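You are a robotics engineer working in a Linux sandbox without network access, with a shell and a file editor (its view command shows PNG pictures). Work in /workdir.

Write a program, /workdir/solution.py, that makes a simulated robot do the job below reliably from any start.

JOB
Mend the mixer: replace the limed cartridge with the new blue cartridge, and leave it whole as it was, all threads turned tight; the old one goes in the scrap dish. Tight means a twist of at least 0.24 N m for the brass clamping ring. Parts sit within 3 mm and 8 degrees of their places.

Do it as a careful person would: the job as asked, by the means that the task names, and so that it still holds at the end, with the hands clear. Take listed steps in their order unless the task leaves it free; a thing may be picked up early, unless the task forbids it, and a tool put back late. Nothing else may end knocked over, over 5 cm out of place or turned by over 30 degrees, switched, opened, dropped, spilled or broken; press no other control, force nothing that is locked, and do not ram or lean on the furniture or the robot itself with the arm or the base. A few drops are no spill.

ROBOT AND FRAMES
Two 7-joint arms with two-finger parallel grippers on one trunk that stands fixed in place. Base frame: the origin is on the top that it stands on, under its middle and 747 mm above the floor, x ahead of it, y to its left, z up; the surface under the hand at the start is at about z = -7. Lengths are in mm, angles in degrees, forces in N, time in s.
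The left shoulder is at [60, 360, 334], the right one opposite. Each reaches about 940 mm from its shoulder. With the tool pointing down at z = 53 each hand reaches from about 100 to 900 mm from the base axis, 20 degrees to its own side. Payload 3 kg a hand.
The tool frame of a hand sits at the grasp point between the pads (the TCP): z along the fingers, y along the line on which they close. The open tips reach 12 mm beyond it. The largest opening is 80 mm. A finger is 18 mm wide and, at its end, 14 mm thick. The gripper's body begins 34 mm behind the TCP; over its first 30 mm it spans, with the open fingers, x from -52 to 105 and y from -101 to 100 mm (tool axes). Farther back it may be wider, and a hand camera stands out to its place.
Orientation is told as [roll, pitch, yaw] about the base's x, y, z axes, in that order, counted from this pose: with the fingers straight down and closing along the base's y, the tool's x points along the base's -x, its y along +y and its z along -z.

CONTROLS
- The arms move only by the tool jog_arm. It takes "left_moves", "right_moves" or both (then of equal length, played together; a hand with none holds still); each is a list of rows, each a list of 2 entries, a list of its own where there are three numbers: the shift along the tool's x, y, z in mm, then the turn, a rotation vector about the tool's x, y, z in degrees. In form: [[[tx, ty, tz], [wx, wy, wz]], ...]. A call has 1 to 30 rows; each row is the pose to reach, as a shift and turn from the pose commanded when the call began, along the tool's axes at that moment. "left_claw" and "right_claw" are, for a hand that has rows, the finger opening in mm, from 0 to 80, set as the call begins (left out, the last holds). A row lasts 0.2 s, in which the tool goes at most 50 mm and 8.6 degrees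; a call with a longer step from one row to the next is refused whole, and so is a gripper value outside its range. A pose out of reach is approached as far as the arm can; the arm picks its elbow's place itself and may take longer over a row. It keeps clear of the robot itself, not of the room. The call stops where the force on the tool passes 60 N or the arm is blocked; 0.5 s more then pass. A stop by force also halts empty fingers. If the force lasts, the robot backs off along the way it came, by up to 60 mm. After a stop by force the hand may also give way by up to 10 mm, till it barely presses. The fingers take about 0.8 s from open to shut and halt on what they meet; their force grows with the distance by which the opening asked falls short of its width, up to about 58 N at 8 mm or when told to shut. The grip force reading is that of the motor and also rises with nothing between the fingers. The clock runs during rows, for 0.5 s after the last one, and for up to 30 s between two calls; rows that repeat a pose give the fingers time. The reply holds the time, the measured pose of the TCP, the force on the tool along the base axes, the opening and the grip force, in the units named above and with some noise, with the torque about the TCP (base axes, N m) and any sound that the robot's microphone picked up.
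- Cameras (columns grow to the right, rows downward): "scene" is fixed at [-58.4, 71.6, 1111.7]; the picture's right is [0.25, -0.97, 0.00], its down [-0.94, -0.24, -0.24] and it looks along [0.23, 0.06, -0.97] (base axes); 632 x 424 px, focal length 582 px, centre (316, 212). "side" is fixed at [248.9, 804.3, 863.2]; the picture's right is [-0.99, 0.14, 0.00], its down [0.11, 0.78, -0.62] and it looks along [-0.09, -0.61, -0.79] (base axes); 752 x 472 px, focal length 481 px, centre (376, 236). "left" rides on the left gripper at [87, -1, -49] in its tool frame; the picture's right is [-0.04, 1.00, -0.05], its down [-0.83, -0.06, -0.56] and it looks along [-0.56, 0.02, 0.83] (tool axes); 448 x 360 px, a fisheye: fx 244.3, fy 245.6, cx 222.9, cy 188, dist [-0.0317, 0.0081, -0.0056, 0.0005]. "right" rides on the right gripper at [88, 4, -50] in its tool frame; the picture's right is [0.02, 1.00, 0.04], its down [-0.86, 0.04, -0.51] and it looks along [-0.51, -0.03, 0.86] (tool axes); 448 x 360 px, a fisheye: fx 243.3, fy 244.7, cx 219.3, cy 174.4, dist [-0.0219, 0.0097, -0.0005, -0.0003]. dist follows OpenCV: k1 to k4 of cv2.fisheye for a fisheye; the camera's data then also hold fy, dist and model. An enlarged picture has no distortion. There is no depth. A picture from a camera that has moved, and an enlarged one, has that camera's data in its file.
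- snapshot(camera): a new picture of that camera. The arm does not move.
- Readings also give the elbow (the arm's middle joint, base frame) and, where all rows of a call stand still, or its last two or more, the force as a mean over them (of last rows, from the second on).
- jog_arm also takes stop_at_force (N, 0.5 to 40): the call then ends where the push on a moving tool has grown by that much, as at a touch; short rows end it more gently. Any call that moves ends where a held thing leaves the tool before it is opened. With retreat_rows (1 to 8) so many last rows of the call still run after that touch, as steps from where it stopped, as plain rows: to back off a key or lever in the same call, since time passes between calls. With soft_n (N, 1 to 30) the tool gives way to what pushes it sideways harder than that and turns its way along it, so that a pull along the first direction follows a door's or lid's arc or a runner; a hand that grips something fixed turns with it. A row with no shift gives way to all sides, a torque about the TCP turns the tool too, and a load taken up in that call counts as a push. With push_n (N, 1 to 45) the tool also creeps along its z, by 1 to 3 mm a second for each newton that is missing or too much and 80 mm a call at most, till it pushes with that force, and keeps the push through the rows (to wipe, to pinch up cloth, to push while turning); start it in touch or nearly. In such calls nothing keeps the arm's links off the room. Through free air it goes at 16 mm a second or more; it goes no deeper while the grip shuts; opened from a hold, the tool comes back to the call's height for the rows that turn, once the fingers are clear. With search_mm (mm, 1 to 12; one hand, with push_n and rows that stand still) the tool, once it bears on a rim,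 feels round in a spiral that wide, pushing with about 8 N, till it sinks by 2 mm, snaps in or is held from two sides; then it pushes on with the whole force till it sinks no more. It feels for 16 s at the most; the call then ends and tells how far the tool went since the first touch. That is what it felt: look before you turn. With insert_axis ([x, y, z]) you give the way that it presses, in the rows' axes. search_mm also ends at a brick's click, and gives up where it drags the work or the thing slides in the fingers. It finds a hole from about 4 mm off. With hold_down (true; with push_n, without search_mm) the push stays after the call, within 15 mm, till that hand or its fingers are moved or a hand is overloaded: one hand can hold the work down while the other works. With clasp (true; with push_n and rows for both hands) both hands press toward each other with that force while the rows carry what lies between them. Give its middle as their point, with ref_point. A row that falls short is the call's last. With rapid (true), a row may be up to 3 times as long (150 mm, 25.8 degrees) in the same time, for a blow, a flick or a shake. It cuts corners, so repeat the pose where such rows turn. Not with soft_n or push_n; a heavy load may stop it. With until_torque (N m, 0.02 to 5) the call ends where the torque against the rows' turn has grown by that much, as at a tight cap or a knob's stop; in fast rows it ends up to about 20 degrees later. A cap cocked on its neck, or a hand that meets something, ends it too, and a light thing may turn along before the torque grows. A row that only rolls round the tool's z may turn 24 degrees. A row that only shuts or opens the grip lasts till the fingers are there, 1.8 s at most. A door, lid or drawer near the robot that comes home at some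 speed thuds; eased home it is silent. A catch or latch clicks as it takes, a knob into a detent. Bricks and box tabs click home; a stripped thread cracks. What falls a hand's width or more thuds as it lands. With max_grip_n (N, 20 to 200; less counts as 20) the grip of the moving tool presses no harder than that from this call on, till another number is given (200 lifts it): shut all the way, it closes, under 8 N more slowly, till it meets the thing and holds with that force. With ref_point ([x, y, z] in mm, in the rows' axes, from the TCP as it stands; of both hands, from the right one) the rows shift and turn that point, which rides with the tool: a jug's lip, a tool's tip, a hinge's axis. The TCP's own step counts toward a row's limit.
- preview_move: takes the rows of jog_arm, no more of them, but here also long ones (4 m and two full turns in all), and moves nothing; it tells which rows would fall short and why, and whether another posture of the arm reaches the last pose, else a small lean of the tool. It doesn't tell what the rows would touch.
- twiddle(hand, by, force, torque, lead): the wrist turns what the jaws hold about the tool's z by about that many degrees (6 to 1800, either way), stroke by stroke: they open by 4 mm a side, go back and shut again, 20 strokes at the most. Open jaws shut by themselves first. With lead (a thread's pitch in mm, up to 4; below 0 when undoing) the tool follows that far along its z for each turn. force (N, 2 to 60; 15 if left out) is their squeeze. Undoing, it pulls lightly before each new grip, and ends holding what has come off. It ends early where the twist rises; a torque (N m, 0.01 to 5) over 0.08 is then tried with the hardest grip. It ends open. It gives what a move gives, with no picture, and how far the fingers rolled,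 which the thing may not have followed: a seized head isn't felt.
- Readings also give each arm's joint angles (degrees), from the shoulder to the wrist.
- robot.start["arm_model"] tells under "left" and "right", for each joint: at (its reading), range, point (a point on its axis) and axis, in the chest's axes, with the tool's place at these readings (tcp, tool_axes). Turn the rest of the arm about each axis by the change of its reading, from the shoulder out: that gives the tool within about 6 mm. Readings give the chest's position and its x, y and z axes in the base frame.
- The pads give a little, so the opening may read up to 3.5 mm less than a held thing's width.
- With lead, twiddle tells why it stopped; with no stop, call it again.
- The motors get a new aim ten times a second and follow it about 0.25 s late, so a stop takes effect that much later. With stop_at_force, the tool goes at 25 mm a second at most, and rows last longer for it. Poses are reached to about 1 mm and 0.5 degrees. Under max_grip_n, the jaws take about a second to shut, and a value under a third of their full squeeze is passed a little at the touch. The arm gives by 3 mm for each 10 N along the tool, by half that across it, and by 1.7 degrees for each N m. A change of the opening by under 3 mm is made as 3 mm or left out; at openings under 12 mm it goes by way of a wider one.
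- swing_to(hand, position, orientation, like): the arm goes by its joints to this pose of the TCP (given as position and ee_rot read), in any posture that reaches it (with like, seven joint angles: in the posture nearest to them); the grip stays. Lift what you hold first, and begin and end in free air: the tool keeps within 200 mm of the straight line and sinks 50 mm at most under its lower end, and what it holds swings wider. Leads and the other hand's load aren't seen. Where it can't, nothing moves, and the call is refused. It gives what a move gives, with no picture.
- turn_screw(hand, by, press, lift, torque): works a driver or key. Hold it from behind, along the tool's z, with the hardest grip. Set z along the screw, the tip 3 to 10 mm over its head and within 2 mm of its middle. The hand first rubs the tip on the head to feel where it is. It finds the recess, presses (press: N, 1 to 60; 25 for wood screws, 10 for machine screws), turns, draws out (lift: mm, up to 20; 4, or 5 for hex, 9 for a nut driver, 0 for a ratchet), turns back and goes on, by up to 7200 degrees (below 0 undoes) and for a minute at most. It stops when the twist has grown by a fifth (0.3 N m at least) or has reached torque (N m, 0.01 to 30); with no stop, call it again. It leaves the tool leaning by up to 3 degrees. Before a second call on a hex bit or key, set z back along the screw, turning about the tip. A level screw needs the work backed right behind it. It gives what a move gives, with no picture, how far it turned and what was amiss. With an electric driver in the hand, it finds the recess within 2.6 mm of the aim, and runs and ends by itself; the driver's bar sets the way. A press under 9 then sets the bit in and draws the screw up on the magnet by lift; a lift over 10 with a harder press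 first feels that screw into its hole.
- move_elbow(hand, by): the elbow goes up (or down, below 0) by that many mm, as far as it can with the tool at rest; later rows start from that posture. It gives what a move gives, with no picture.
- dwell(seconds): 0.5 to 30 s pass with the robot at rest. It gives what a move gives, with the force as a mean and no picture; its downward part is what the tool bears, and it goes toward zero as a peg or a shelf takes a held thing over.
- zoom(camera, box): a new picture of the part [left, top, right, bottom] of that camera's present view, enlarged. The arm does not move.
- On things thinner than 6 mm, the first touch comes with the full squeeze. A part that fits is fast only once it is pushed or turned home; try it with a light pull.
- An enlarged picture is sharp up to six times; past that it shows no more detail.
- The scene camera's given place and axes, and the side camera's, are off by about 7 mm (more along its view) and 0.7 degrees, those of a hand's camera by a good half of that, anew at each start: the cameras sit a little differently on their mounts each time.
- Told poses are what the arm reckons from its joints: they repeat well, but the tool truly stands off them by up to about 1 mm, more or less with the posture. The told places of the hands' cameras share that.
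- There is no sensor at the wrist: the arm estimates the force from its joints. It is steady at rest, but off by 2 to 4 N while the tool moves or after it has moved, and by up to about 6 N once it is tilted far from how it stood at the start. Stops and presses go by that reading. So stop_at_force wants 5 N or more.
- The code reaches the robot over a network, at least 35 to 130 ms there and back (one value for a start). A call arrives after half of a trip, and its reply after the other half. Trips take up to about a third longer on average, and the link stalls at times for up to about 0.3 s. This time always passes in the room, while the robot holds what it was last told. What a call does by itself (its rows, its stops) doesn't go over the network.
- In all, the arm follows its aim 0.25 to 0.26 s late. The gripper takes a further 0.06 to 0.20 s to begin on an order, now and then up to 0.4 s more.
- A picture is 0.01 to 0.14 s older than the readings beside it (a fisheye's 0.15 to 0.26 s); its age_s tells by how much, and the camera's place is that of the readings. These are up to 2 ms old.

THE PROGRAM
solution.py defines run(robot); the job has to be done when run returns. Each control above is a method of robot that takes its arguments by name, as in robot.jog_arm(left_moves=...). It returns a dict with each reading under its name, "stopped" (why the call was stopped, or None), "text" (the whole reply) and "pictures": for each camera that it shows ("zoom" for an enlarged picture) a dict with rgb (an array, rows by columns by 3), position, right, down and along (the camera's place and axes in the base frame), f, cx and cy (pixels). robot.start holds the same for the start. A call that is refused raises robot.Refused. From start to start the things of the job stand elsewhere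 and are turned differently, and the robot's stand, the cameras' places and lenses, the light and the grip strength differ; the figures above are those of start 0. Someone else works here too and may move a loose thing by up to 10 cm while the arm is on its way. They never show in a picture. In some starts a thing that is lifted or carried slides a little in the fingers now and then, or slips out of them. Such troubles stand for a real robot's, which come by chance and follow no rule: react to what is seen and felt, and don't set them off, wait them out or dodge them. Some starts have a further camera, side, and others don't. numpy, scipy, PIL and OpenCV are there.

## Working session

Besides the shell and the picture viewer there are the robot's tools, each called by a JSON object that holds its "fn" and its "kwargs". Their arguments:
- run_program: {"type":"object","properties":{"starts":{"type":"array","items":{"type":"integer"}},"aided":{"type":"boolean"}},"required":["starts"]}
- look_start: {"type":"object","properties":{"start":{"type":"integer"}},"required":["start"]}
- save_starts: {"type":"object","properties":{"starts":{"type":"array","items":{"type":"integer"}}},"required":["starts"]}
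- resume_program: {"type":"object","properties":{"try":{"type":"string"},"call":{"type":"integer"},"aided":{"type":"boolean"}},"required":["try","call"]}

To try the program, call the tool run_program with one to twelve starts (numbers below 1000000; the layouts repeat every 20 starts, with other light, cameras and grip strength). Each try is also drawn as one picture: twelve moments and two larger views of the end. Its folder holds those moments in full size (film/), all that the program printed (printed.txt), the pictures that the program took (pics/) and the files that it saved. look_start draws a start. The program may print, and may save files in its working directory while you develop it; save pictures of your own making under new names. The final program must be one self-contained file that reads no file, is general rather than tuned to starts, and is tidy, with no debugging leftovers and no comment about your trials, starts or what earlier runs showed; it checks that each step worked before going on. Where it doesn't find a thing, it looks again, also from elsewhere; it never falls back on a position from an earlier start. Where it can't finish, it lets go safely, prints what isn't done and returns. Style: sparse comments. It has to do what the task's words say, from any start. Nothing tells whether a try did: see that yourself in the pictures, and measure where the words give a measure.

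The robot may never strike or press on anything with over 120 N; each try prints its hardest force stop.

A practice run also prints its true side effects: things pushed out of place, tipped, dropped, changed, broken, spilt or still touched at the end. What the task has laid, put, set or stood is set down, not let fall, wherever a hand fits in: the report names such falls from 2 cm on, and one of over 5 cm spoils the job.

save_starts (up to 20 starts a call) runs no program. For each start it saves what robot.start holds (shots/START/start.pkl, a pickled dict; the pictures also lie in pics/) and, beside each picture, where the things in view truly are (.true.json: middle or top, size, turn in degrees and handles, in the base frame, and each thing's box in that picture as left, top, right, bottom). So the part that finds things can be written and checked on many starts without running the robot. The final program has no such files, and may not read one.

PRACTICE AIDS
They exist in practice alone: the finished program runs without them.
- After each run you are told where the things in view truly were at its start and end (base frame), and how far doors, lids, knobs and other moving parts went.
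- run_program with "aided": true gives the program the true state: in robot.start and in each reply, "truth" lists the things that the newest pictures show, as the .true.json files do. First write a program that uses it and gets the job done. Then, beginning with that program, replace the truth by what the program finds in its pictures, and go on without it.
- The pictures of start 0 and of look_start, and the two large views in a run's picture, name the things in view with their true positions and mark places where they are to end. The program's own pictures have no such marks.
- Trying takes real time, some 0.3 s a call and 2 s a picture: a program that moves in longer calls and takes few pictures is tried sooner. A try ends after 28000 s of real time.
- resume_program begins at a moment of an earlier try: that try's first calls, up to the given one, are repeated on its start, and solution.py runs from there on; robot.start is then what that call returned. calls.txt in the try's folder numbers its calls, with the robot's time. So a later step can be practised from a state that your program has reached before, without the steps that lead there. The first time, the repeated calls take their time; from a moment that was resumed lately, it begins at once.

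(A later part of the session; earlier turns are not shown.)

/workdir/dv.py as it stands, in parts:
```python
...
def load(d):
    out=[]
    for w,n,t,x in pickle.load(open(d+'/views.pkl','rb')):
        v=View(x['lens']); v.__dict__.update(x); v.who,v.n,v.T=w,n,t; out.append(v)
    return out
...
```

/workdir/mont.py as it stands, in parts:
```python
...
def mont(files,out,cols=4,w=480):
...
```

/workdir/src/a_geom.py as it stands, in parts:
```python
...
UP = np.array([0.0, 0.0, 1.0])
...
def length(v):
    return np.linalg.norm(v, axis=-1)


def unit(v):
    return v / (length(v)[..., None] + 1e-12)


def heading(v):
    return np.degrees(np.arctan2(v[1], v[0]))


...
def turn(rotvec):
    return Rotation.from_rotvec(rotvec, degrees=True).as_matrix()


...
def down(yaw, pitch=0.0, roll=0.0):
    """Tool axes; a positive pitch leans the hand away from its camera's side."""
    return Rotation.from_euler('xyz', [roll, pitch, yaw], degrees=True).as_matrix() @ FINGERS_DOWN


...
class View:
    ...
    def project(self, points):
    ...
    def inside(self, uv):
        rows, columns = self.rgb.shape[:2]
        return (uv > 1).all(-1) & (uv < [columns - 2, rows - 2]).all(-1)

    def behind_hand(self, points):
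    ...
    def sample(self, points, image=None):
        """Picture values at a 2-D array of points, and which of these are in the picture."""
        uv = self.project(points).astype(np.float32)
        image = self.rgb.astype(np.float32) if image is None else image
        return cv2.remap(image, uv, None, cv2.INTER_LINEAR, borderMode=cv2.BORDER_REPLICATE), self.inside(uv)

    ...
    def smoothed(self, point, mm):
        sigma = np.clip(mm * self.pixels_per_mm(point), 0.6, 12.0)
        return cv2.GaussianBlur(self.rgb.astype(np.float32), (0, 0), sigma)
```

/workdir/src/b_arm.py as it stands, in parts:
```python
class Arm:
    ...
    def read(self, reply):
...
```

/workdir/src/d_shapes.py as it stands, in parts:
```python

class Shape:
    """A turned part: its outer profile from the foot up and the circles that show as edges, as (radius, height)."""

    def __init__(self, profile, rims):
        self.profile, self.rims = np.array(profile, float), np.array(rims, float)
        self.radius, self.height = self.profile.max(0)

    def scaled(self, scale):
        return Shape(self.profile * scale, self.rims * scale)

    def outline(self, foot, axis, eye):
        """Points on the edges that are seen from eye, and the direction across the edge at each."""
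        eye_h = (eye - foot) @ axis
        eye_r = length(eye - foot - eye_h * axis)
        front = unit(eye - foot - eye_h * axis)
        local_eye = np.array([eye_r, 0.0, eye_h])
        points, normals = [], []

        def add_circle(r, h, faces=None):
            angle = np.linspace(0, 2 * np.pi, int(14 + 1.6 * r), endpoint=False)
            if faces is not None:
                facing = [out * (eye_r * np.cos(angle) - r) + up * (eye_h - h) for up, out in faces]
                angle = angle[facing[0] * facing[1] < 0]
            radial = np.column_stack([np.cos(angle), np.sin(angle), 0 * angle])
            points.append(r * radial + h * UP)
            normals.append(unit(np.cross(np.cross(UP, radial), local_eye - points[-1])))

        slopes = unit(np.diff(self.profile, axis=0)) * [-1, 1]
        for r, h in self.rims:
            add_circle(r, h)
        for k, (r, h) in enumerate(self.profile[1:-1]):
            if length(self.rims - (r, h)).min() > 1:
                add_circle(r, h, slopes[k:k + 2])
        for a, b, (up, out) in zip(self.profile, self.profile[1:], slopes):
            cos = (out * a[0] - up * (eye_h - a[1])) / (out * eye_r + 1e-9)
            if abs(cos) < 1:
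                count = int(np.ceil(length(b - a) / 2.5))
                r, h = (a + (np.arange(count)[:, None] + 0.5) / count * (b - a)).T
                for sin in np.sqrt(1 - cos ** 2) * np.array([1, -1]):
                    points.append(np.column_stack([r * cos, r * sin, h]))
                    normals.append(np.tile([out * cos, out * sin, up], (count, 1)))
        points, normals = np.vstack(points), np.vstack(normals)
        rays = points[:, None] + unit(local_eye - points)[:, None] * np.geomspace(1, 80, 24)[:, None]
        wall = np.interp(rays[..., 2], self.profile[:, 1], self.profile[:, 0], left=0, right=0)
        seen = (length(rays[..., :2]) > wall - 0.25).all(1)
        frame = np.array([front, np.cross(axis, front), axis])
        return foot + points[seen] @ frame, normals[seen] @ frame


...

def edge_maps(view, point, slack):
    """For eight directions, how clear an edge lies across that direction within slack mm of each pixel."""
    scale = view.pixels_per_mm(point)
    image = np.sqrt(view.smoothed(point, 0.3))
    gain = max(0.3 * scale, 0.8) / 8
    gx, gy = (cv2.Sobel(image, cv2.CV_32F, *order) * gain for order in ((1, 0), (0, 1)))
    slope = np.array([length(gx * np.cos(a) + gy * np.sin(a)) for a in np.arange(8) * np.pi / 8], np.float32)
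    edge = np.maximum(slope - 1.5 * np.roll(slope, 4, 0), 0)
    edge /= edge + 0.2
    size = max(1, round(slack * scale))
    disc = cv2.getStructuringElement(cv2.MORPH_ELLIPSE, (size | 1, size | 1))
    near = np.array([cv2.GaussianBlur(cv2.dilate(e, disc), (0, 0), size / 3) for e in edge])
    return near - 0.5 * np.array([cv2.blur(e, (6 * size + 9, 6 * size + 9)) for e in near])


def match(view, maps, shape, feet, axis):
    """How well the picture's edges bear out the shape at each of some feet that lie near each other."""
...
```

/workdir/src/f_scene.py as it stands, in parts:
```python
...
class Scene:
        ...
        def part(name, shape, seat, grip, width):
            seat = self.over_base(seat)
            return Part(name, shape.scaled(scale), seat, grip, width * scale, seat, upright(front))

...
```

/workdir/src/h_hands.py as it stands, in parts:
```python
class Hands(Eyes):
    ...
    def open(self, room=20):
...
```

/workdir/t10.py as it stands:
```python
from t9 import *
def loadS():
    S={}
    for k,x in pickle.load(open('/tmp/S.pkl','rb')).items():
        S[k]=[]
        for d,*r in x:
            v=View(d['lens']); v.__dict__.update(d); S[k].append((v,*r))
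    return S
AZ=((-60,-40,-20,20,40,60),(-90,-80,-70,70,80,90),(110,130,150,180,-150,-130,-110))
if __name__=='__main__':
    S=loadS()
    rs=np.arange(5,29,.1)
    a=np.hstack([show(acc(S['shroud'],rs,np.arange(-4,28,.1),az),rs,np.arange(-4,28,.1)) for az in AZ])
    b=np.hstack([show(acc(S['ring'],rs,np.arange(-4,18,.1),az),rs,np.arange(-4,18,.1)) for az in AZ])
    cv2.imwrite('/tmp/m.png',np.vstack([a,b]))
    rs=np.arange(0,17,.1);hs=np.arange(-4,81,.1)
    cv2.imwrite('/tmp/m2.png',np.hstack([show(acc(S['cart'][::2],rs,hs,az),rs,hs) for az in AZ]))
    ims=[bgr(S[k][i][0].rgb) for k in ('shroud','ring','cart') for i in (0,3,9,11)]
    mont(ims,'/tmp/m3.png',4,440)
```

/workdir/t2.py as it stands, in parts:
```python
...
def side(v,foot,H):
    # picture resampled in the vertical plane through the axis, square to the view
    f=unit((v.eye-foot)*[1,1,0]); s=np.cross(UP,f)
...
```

View /tmp/m.png

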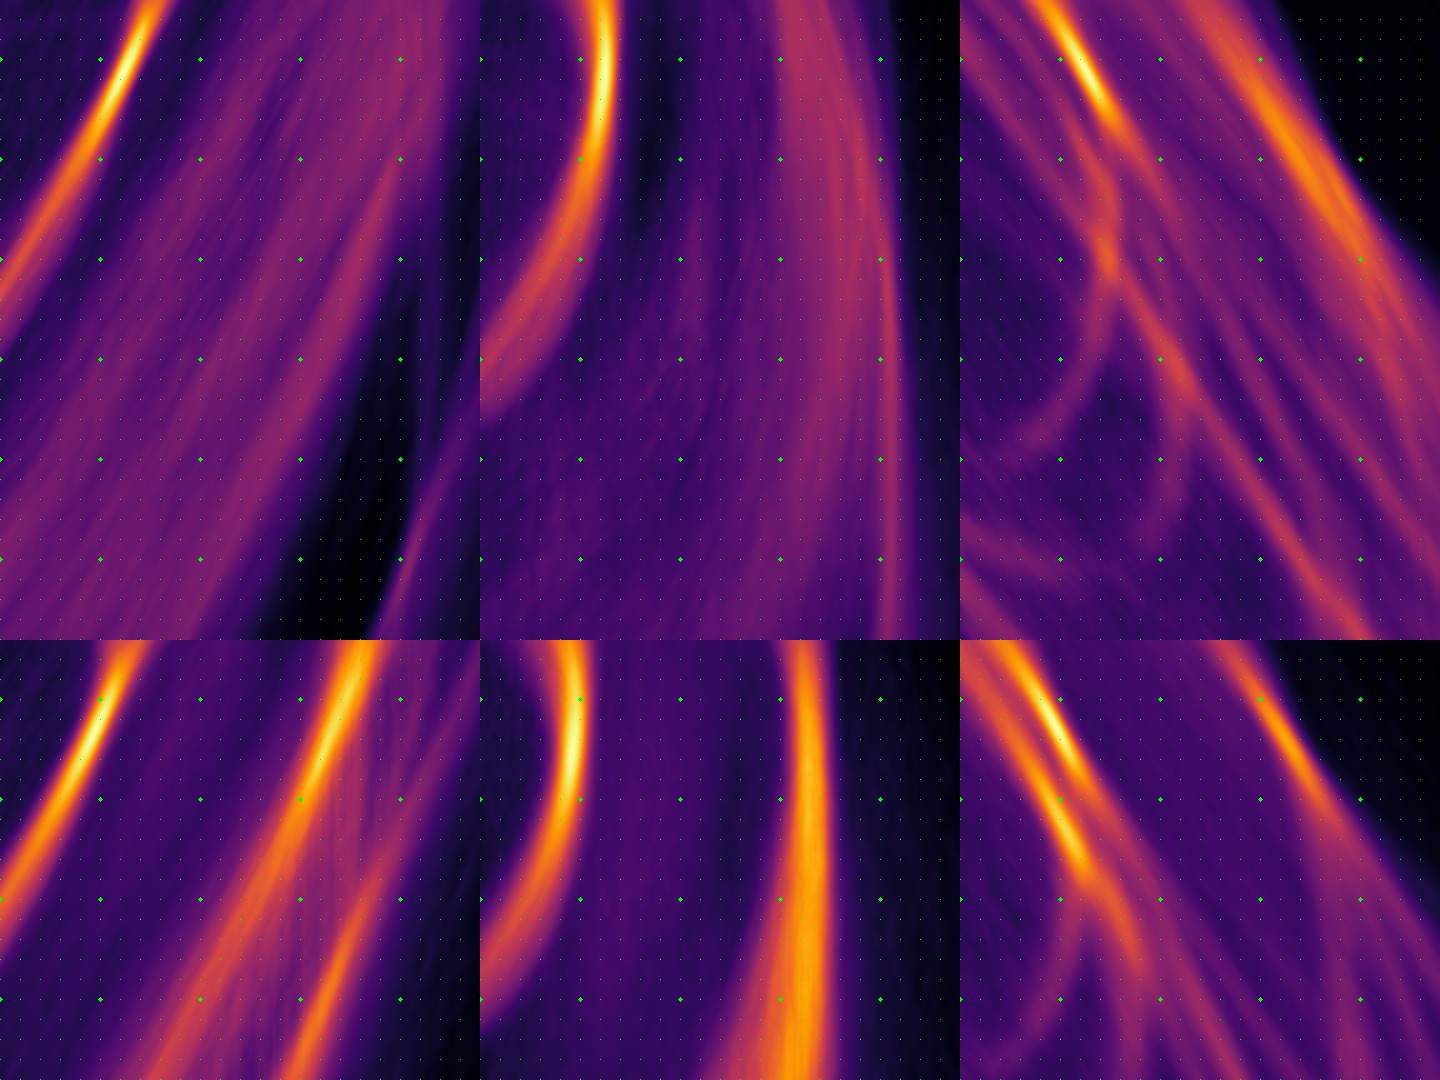

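View /tmp/m2.png

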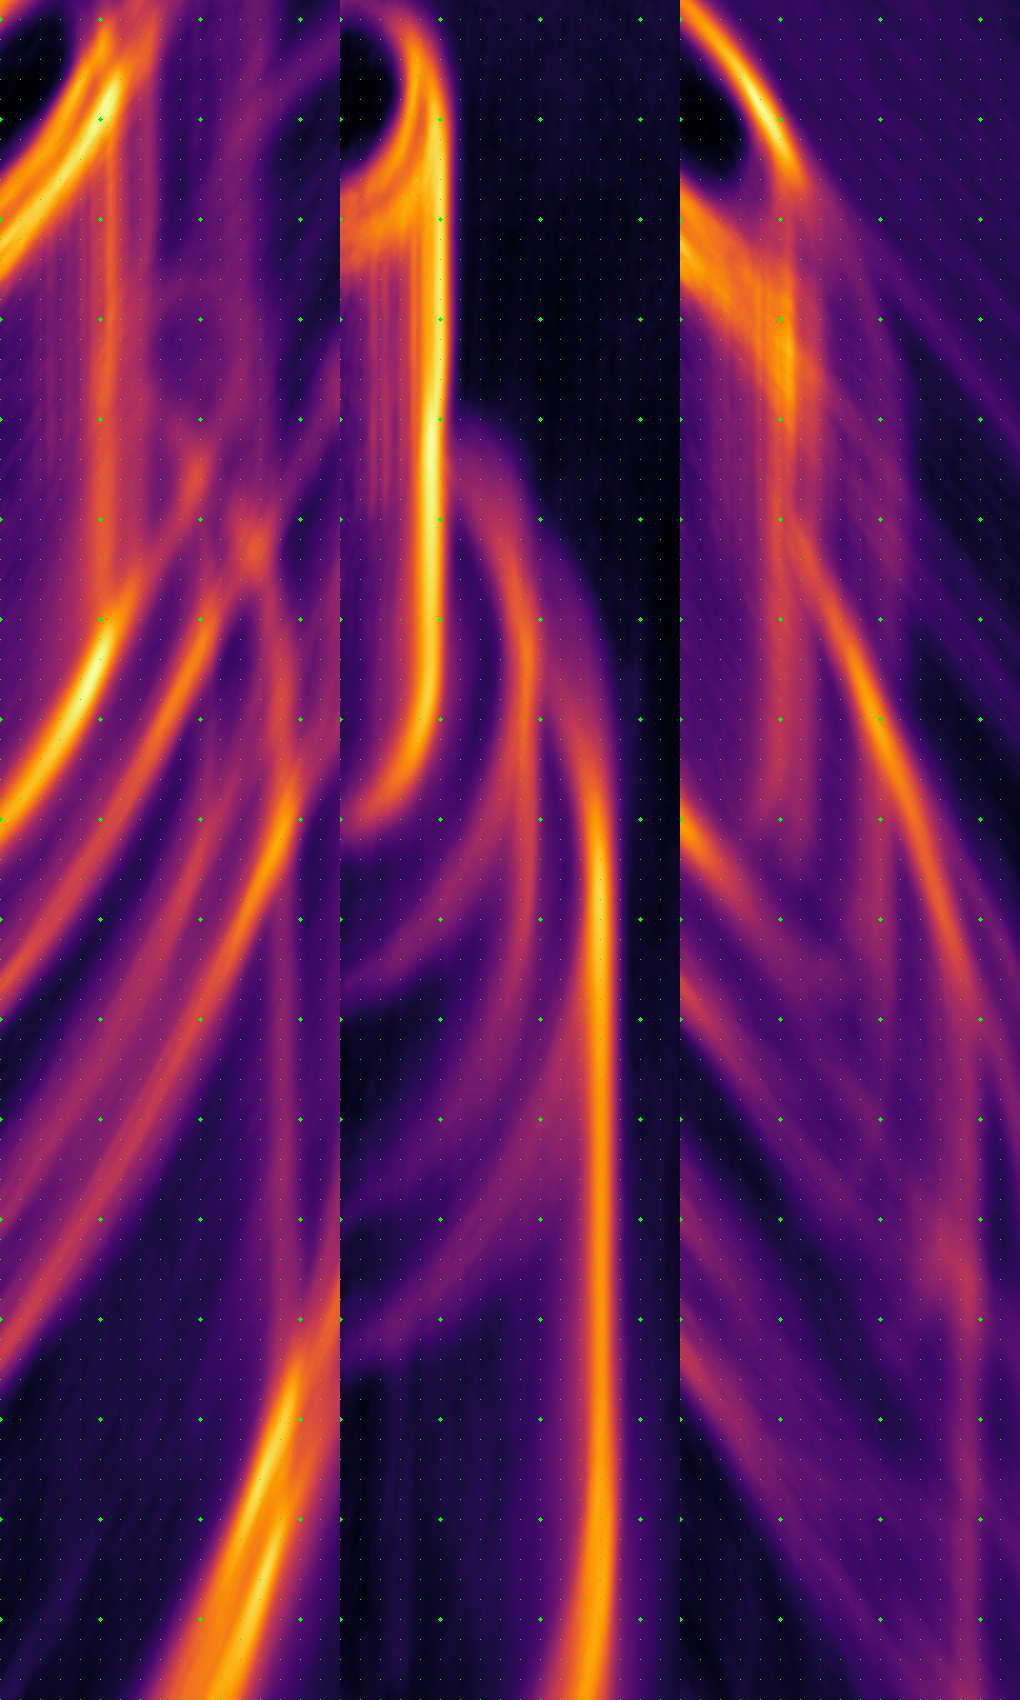

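View /tmp/m3.png

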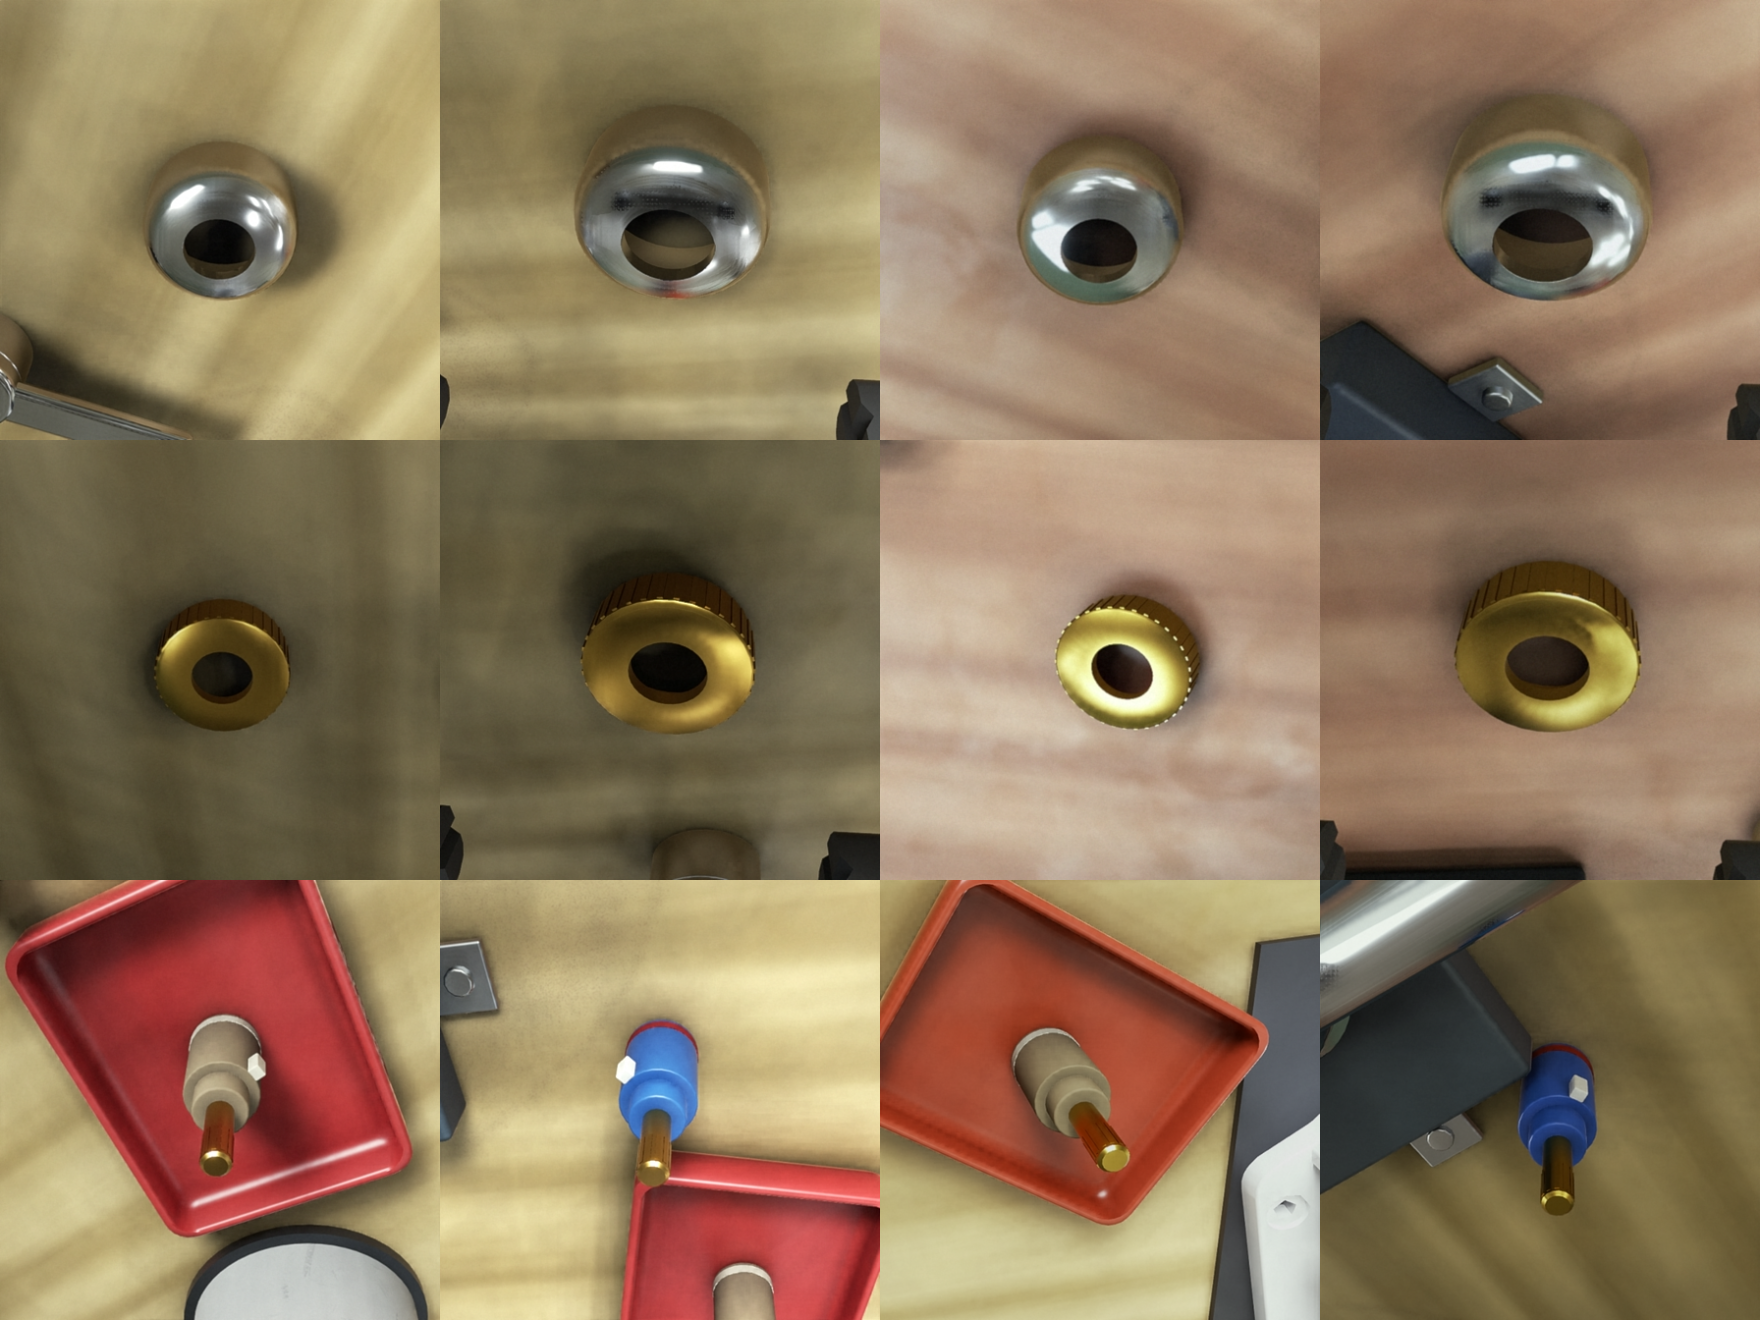

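```bash
cd /workdir && cp -r src /tmp/src_037 && python3 - <<'E'
s=open('src/d_shapes.py').read()
i=s.index('def edge_maps')
new='''
class Shape:
    """A turned part. Its outer profile, its bore and the circles that show as edges are (radius, height) from
    the foot up; straight edges are (x, y, z) of both ends and the radius of their rounding."""

    def __init__(self, profile, bore, rims, lines=()):
        self.profile, self.bore, self.rims, self.lines = (np.array(a, float) for a in (profile, bore, rims, lines))
        self.radius, self.height = self.profile.max(0)

    def scaled(self, scale):
        return Shape(*(a * scale for a in (self.profile, self.bore, self.rims, self.lines)))

    def plain(self):
        return Shape(self.profile, self.bore, self.rims)

    def turned_edges(self, eye_r, eye_h):
        """Points and normals of the rims and of the silhouette, for an eye in the x-z plane."""
        def circle(r, h, faces=None):
            angle = np.linspace(0, 2 * np.pi, int(14 + 1.6 * r), endpoint=False)
            if faces is not None:
                facing = [out * (eye_r * np.cos(angle) - r) + up * (eye_h - h) for up, out in faces]
                angle = angle[facing[0] * facing[1] < 0]
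            radial = np.column_stack([np.cos(angle), np.sin(angle), 0 * angle])
            points = r * radial + h * UP
            return points, unit(np.cross(np.cross(UP, radial), [eye_r, 0, eye_h] - points))

        slopes = unit(np.diff(self.profile, axis=0)) * [-1, 1]
        for r, h in self.rims:
            yield circle(r, h)
        for k, (r, h) in enumerate(self.profile[1:-1]):
            if length(self.rims - (r, h)).min() > 1:
                yield circle(r, h, slopes[k:k + 2])
        for a, b, (up, out) in zip(self.profile, self.profile[1:], slopes):
            cos = (out * a[0] - up * (eye_h - a[1])) / (out * eye_r + 1e-9)
            if abs(cos) < 1:
                r, h = spaced(a, b).T
                for sin in np.sqrt(1 - cos ** 2) * np.array([1, -1]):
                    yield np.column_stack([r * cos, r * sin, h]), np.tile([out * cos, out * sin, up], (len(r), 1))

    def outline(self, foot, axes, eye):
        """Points on the edges that are seen from eye, and the direction across the edge at each."""
        eye = (eye - foot) @ axes
        to_eye = turn(-heading(eye) * UP)
        edges = [(p @ to_eye, n @ to_eye) for p, n in self.turned_edges(length(eye[:2]), eye[2])]
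        for line in self.lines:
            points = spaced(line[:3], line[3:6])
            normal = unit(np.cross(line[3:6] - line[:3], eye - line[:3]))
            normal *= np.copysign(1, normal[:2] @ points.mean(0)[:2])
            edges.append((points + line[6] * normal, np.tile(normal, (len(points), 1))))
        points, normals = map(np.vstack, zip(*edges))
        rays = points[:, None] + unit(eye - points)[:, None] * np.geomspace(1, 110, 30)[:, None]
        r, h = length(rays[..., :2]), rays[..., 2]
        wall, bore = (np.interp(h, side[:, 1], side[:, 0], left=0, right=0) for side in (self.profile, self.bore))
        seen = ((r > wall - 0.25) | (r < bore + 0.25)).all(1)
        return foot + points[seen] @ axes.T, normals[seen] @ axes.T


def spaced(a, b):
    count = int(np.ceil(length(b - a) / 2.5))
    return a + (np.arange(count)[:, None] + 0.5) / count * (b - a)


def rectangle(x0, x1, y0, y1, z, rounding=0.0):
    corners = [(x0, y0, z), (x1, y0, z), (x1, y1, z), (x0, y1, z)]
    return [(*a, *b, rounding) for a, b in zip(corners, corners[1:] + corners)]


LEVER = Shape([(20.1, 0), (20.1, 24), (19.5, 25.3), (18.5, 26.3), (17, 26.7)], [(4.8, 0), (4.8, 18)],
              [(4.8, 0), (20.1, 0), (20.1, 18.1)],
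              rectangle(22, 84, -6, 6, 22.5, 3)[:3] + rectangle(-4.2, 4.2, 1, 6.25, 27) + rectangle(-4.2, 4.2, -6.25, -1, 27))
SHROUD = Shape([(25.3, 0), (25.3, 12), (24.5, 16.3), (22.5, 20), (19, 22.8), (15, 24), (11.2, 24.3)],
               [(23, 0), (23, 17.4), (11.2, 17.5), (11.2, 24.3)], [(23, 0), (25.3, 0), (11.2, 17.5), (11.2, 24.3)])
RING = Shape([(21.5, 0), (21.5, 13.3)], [(17.3, 0), (17.3, 9.2), (9.7, 9.3), (9.7, 13.3)],
             [(17.3, 0), (21.5, 0), (21.3, 13.3), (9.7, 9.3), (9.7, 13.3)])
CARTRIDGE = Shape([(13, 0), (13, 37), (9, 37.1), (9, 45.5), (4.5, 45.6), (4.5, 75.6), (3.4, 76.6)], [(0, 0)],
                  [(13, 0), (13, 4), (13, 37), (9, 45.5), (4.5, 45.7), (3.4, 76.6)])


'''
s=new+s[i:]
open('src/d_shapes.py','w').write(s)
E
cat > t11.py <<'E'
# add in-hand samples, then print mean edge profiles per feature
from t10 import *
import re
def inhand(S):
    # grasp pose from the log: first 'close' after the 'take' view
    for d in sorted(glob.glob('runs/037*')):
        V=load(d); L=open(d+'/log.txt').read().split('\n')
        for k in S:
            for v,foot,s,fr,tag in list(S[k]):
                if tag!='take': continue
                w=[w for w in V if w.n==v.n and np.allclose(w.eye,v.eye)]
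                if not w: continue
                c=[l for l in L if re.match(r'\d+ close',l) and v.n<int(l.split()[0])<v.n+9]
                if not c: continue
                m=re.search(r' p(\[.*?\]) (\[.*?\])',c[0]); p=np.array(eval(m[1])); r=eval(m[2]); R=down(r[2],r[1],r[0])
                for u in [u for u in V if u.n>v.n][:2]:
                    if u.who.startswith('check_hold'):
                        q,Q=u.tool; T=Q@R.T
                        S[k].append((u,q+T@(foot-p),s,T@turn(fr*UP),'hand'))
    for k in S: S[k]=[(v,f,s,fr if np.ndim(fr) else turn(fr*UP),t) for v,f,s,fr,t in S[k]]
    return S
def draw(v,sh,foot,axes,k=2,size=.56):
    im=cv2.resize(bgr(v.rgb),None,fx=k,fy=k,interpolation=cv2.INTER_CUBIC)
    P,N=sh.outline(np.array(foot,float),axes,v.eye); uv=v.project(P); uv=(uv[v.inside(uv)&~v.behind_hand(P)]+.5)*k-.5
    for q in uv: cv2.circle(im,tuple(np.round(q*4).astype(int)),5,(0,255,0),-1,cv2.LINE_AA,2)
    c=(uv.min(0)+uv.max(0))/2; h=(uv.max(0)-uv.min(0)).max()*size
    return cv2.getRectSubPix(im,(int(2*h),int(2*h)),tuple(map(float,c)))
SH=dict(lever=LEVER,shroud=SHROUD,ring=RING,cart=CARTRIDGE)
if __name__=='__main__':
    S=inhand(loadS()); pickle.dump({k:[(v.__dict__,*r) for v,*r in x] for k,x in S.items()},open('/tmp/S.pkl','wb'))
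    ims=[]
    for k in S:
        for tag,i in (('tab',1),('take',1),('hand',2)):
            v,f,s,ax,_=[x for x in S[k] if x[4]==tag][i]; ims.append(draw(v,SH[k].scaled(s),f,ax))
    mont([ims[i] for i in (0,3,6,9,1,4,7,10,2,5,8,11)],'/tmp/m.png',4,450)
E
cp /tmp/S.pkl /tmp/S0.pkl; python3 t11.py
```

```text
(no output)
```

View /tmp/m.png

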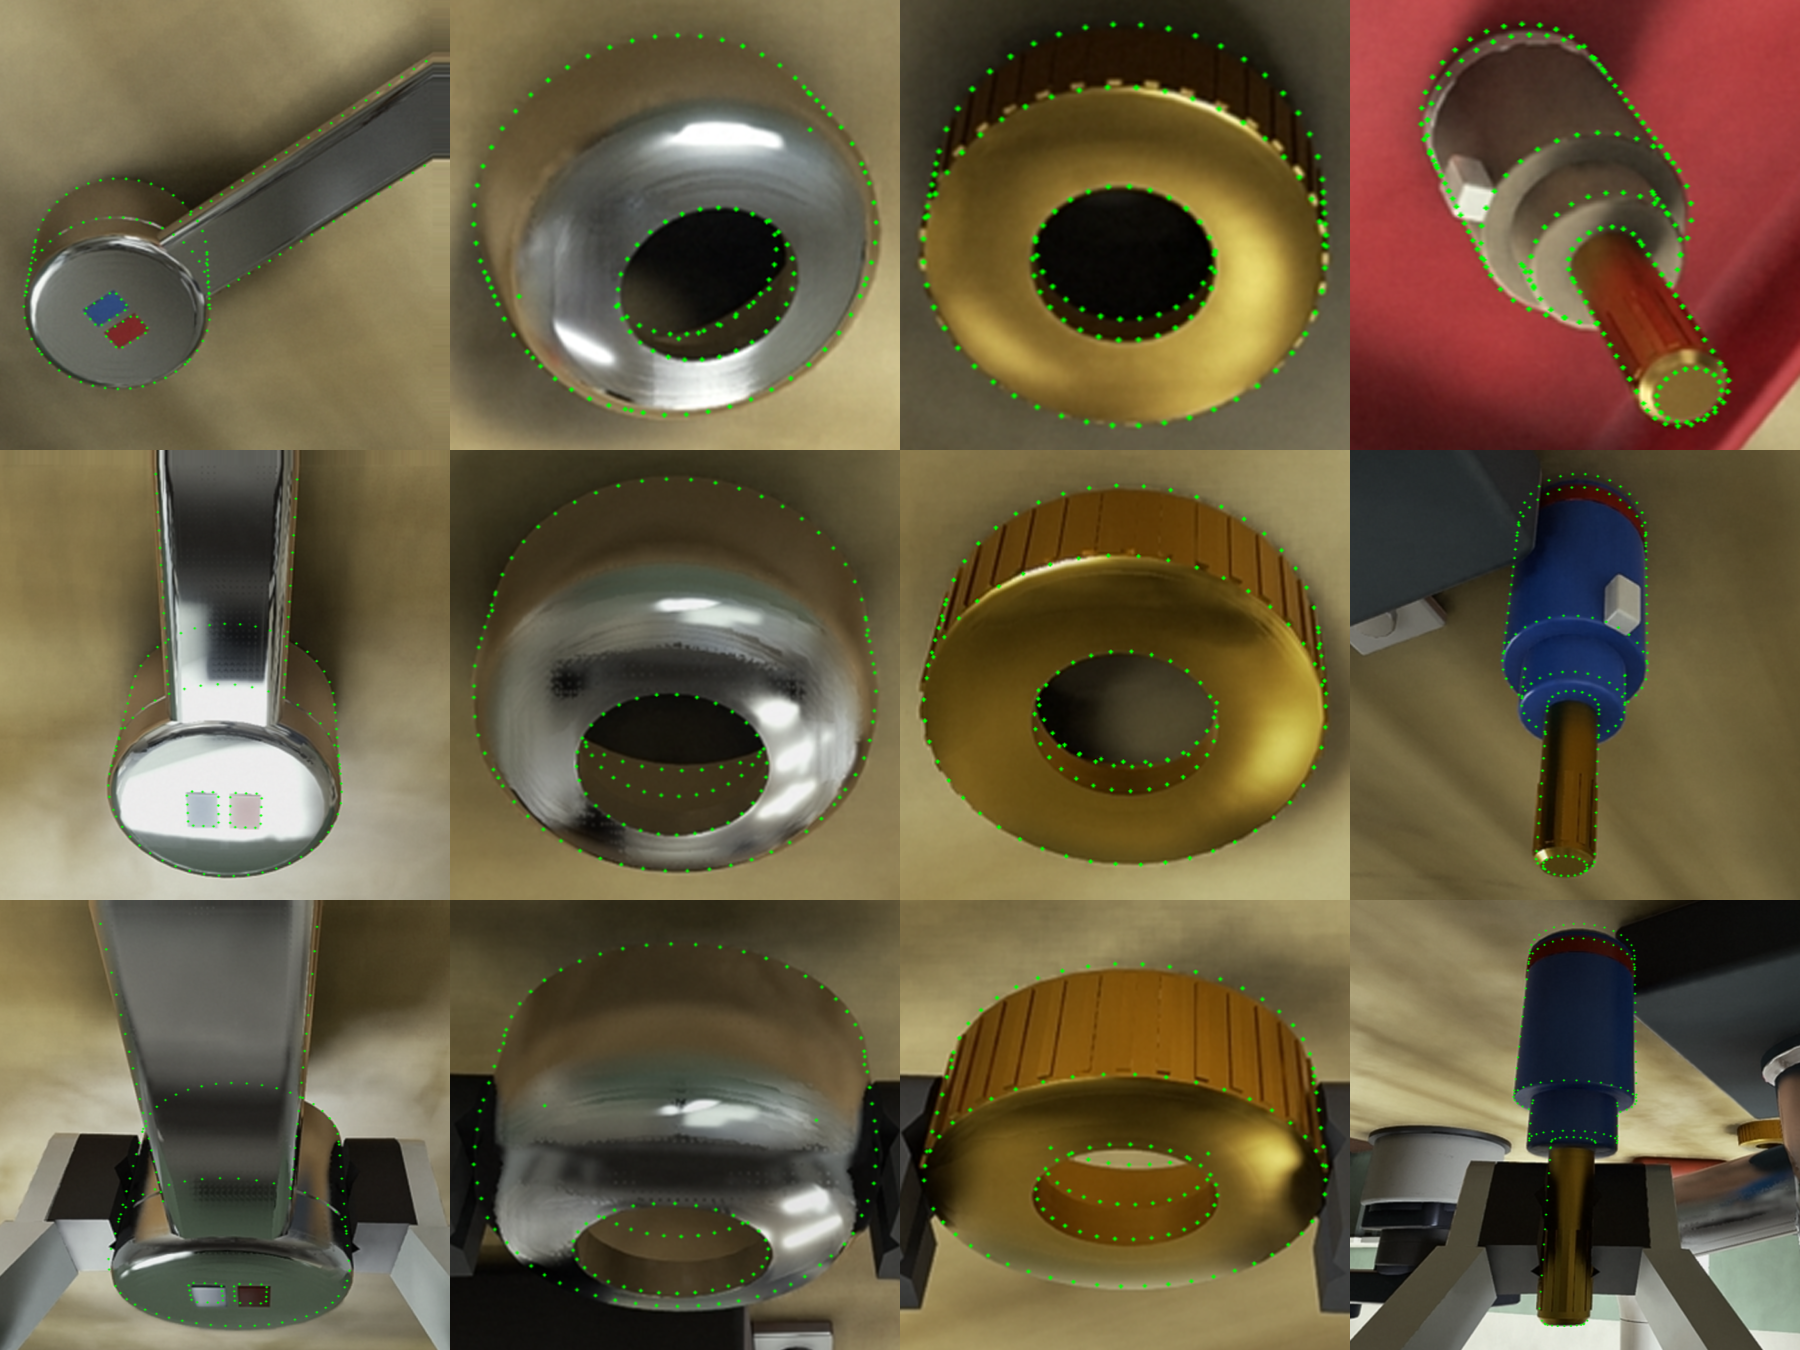

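```bash
cd /workdir && cat > t12.py <<'E'
from t11 import *
from multiprocessing import Pool
cv2.setNumThreads(1)
S=loadS()
M=dict(
lever=(dict(R=20.1,h0=0,h1=24,r2=19.5,h3=26.3,h4=26.7,g=18.1,w0=6,w1=6,z0=22.5,z1=22.5,rho=3,tip=84,mz=27),
 lambda R,h0,h1,r2,h3,h4,g,w0,w1,z0,z1,rho,tip,mz:Shape([(R,h0),(R,h1),(r2,25.3),(18.5,h3),(17,h4)],[(4.8,0),(4.8,18)],[(R,h0),(R,g)],[(22,w0,z0,tip,w1,z1,rho),(22,-w0,z0,tip,-w1,z1,rho),(tip,w1,z1,tip,-w1,z1,rho)]+rectangle(-4.2,4.2,1,6.25,mz)+rectangle(-4.2,4.2,-6.25,-1,mz))),
shroud=(dict(R=25.3,h0=0,r1=24.5,r2=22.5,h3=22.8,h4=24,H=24.3,rh=11.2,hl=20.5,ri=23),
 lambda R,h0,r1,r2,h3,h4,H,rh,hl,ri:Shape([(R,h0),(R,12),(r1,16.3),(r2,20),(19,h3),(15,h4),(rh,H)],[(ri,h0),(ri,hl-.1),(rh,hl),(rh,H)],[(ri,h0),(R,h0),(rh,hl),(rh,H)])),
ring=(dict(R=21.5,Rt=21.3,h0=0,H=13.3,rh=9.7,hl=9.3,ri=17.8),
 lambda R,Rt,h0,H,rh,hl,ri:Shape([(R,h0),(R,H)],[(ri,h0),(ri,hl-.1),(rh,hl),(rh,H)],[(ri,h0),(R,h0),(Rt,H),(rh,hl),(rh,H)])),
cart=(dict(R=13,h0=.5,hs=4.5,h1=37.5,r1=9,h2=46,r2=4.5,h3=75.6,r3=3.4,H=76.6),
 lambda R,h0,hs,h1,r1,h2,r2,h3,r3,H:Shape([(R,h0),(R,h1),(r1,h1+.1),(r1,h2),(r2,h2+.1),(r2,h3),(r3,H)],[(0,0)],[(R,h0),(R,hs),(R,h1),(r1,h2),(r2,h2+.2),(r3,H)])))
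def score(sh,D):
    t=0
    for (v,f,s,ax,tag),im in D:
        P,N=sh.scaled(s).outline(f,ax,v.eye); ok=v.inside(v.project(P))&~v.behind_hand(P); P,N=P[ok][None],N[ok][None]
        g=length(v.sample(P+.3*N,im)[0]-v.sample(P-.3*N,im)[0]); t+=(g/(g+.5)).mean()*(2 if tag=='hand' else 1)
    return t/len(D)
def opt(k):
    x,mk=M[k]; L=S[k] if k!='lever' else [a for i,a in enumerate(S[k]) if a[4]!='mix' or i%3==0]
    D=[(a,np.sqrt(a[0].smoothed(a[1],0.25))) for a in L]; b=b0=score(mk(**x),D)
    for st in (.8,.4,.4,.2,.2,.1):
        for n in x:
            for sg in (1,-1):
                while True:
                    y=dict(x); y[n]=round(y[n]+sg*st,2); c=score(mk(**y),D)
                    if c>b+2e-4 and abs(y[n]-M[k][0][n])<(4 if n in('tip','z1','z0','rho','w0','w1') else 1.3): x,b=y,c
                    else: break
    return k,round(b0,3),round(b,3),x
if __name__=='__main__':
    for r in Pool(4).map(opt,list(M)): print(r)
E
nproc; time python3 t12.py
```

```text
2
('lever', np.float32(0.803), np.float32(0.836), {'R': 20.1, 'h0': -0.2, 'h1': 23.6, 'r2': 18.7, 'h3': 26.4, 'h4': 25.5, 'g': 18.9, 'w0': 5.2, 'w1': 5.6, 'z0': 24.1, 'z1': 24.1, 'rho': 3, 'tip': 83.2, 'mz': 26.8})
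('shroud', np.float32(0.853), np.float32(0.893), {'R': 25.3, 'h0': 0.0, 'r1': 24.9, 'r2': 21.6, 'h3': 23.6, 'h4': 25.2, 'H': 24.7, 'rh': 11.2, 'hl': 20.5, 'ri': 21.9})
('ring', np.float32(1.003), np.float32(1.009), {'R': 21.3, 'Rt': 21.3, 'h0': 0, 'H': 13.3, 'rh': 9.8, 'hl': 9.7, 'ri': 17.8})
('cart', np.float32(0.895), np.float32(0.948), {'R': 12.8, 'h0': 1.3, 'hs': 5.8, 'h1': 36.6, 'r1': 9.2, 'h2': 46.8, 'r2': 4.7, 'h3': 74.4, 'r3': 3.8, 'H': 75.8})
real	0m39.141s
user	1m4.820s
sys	0m0.834s
```

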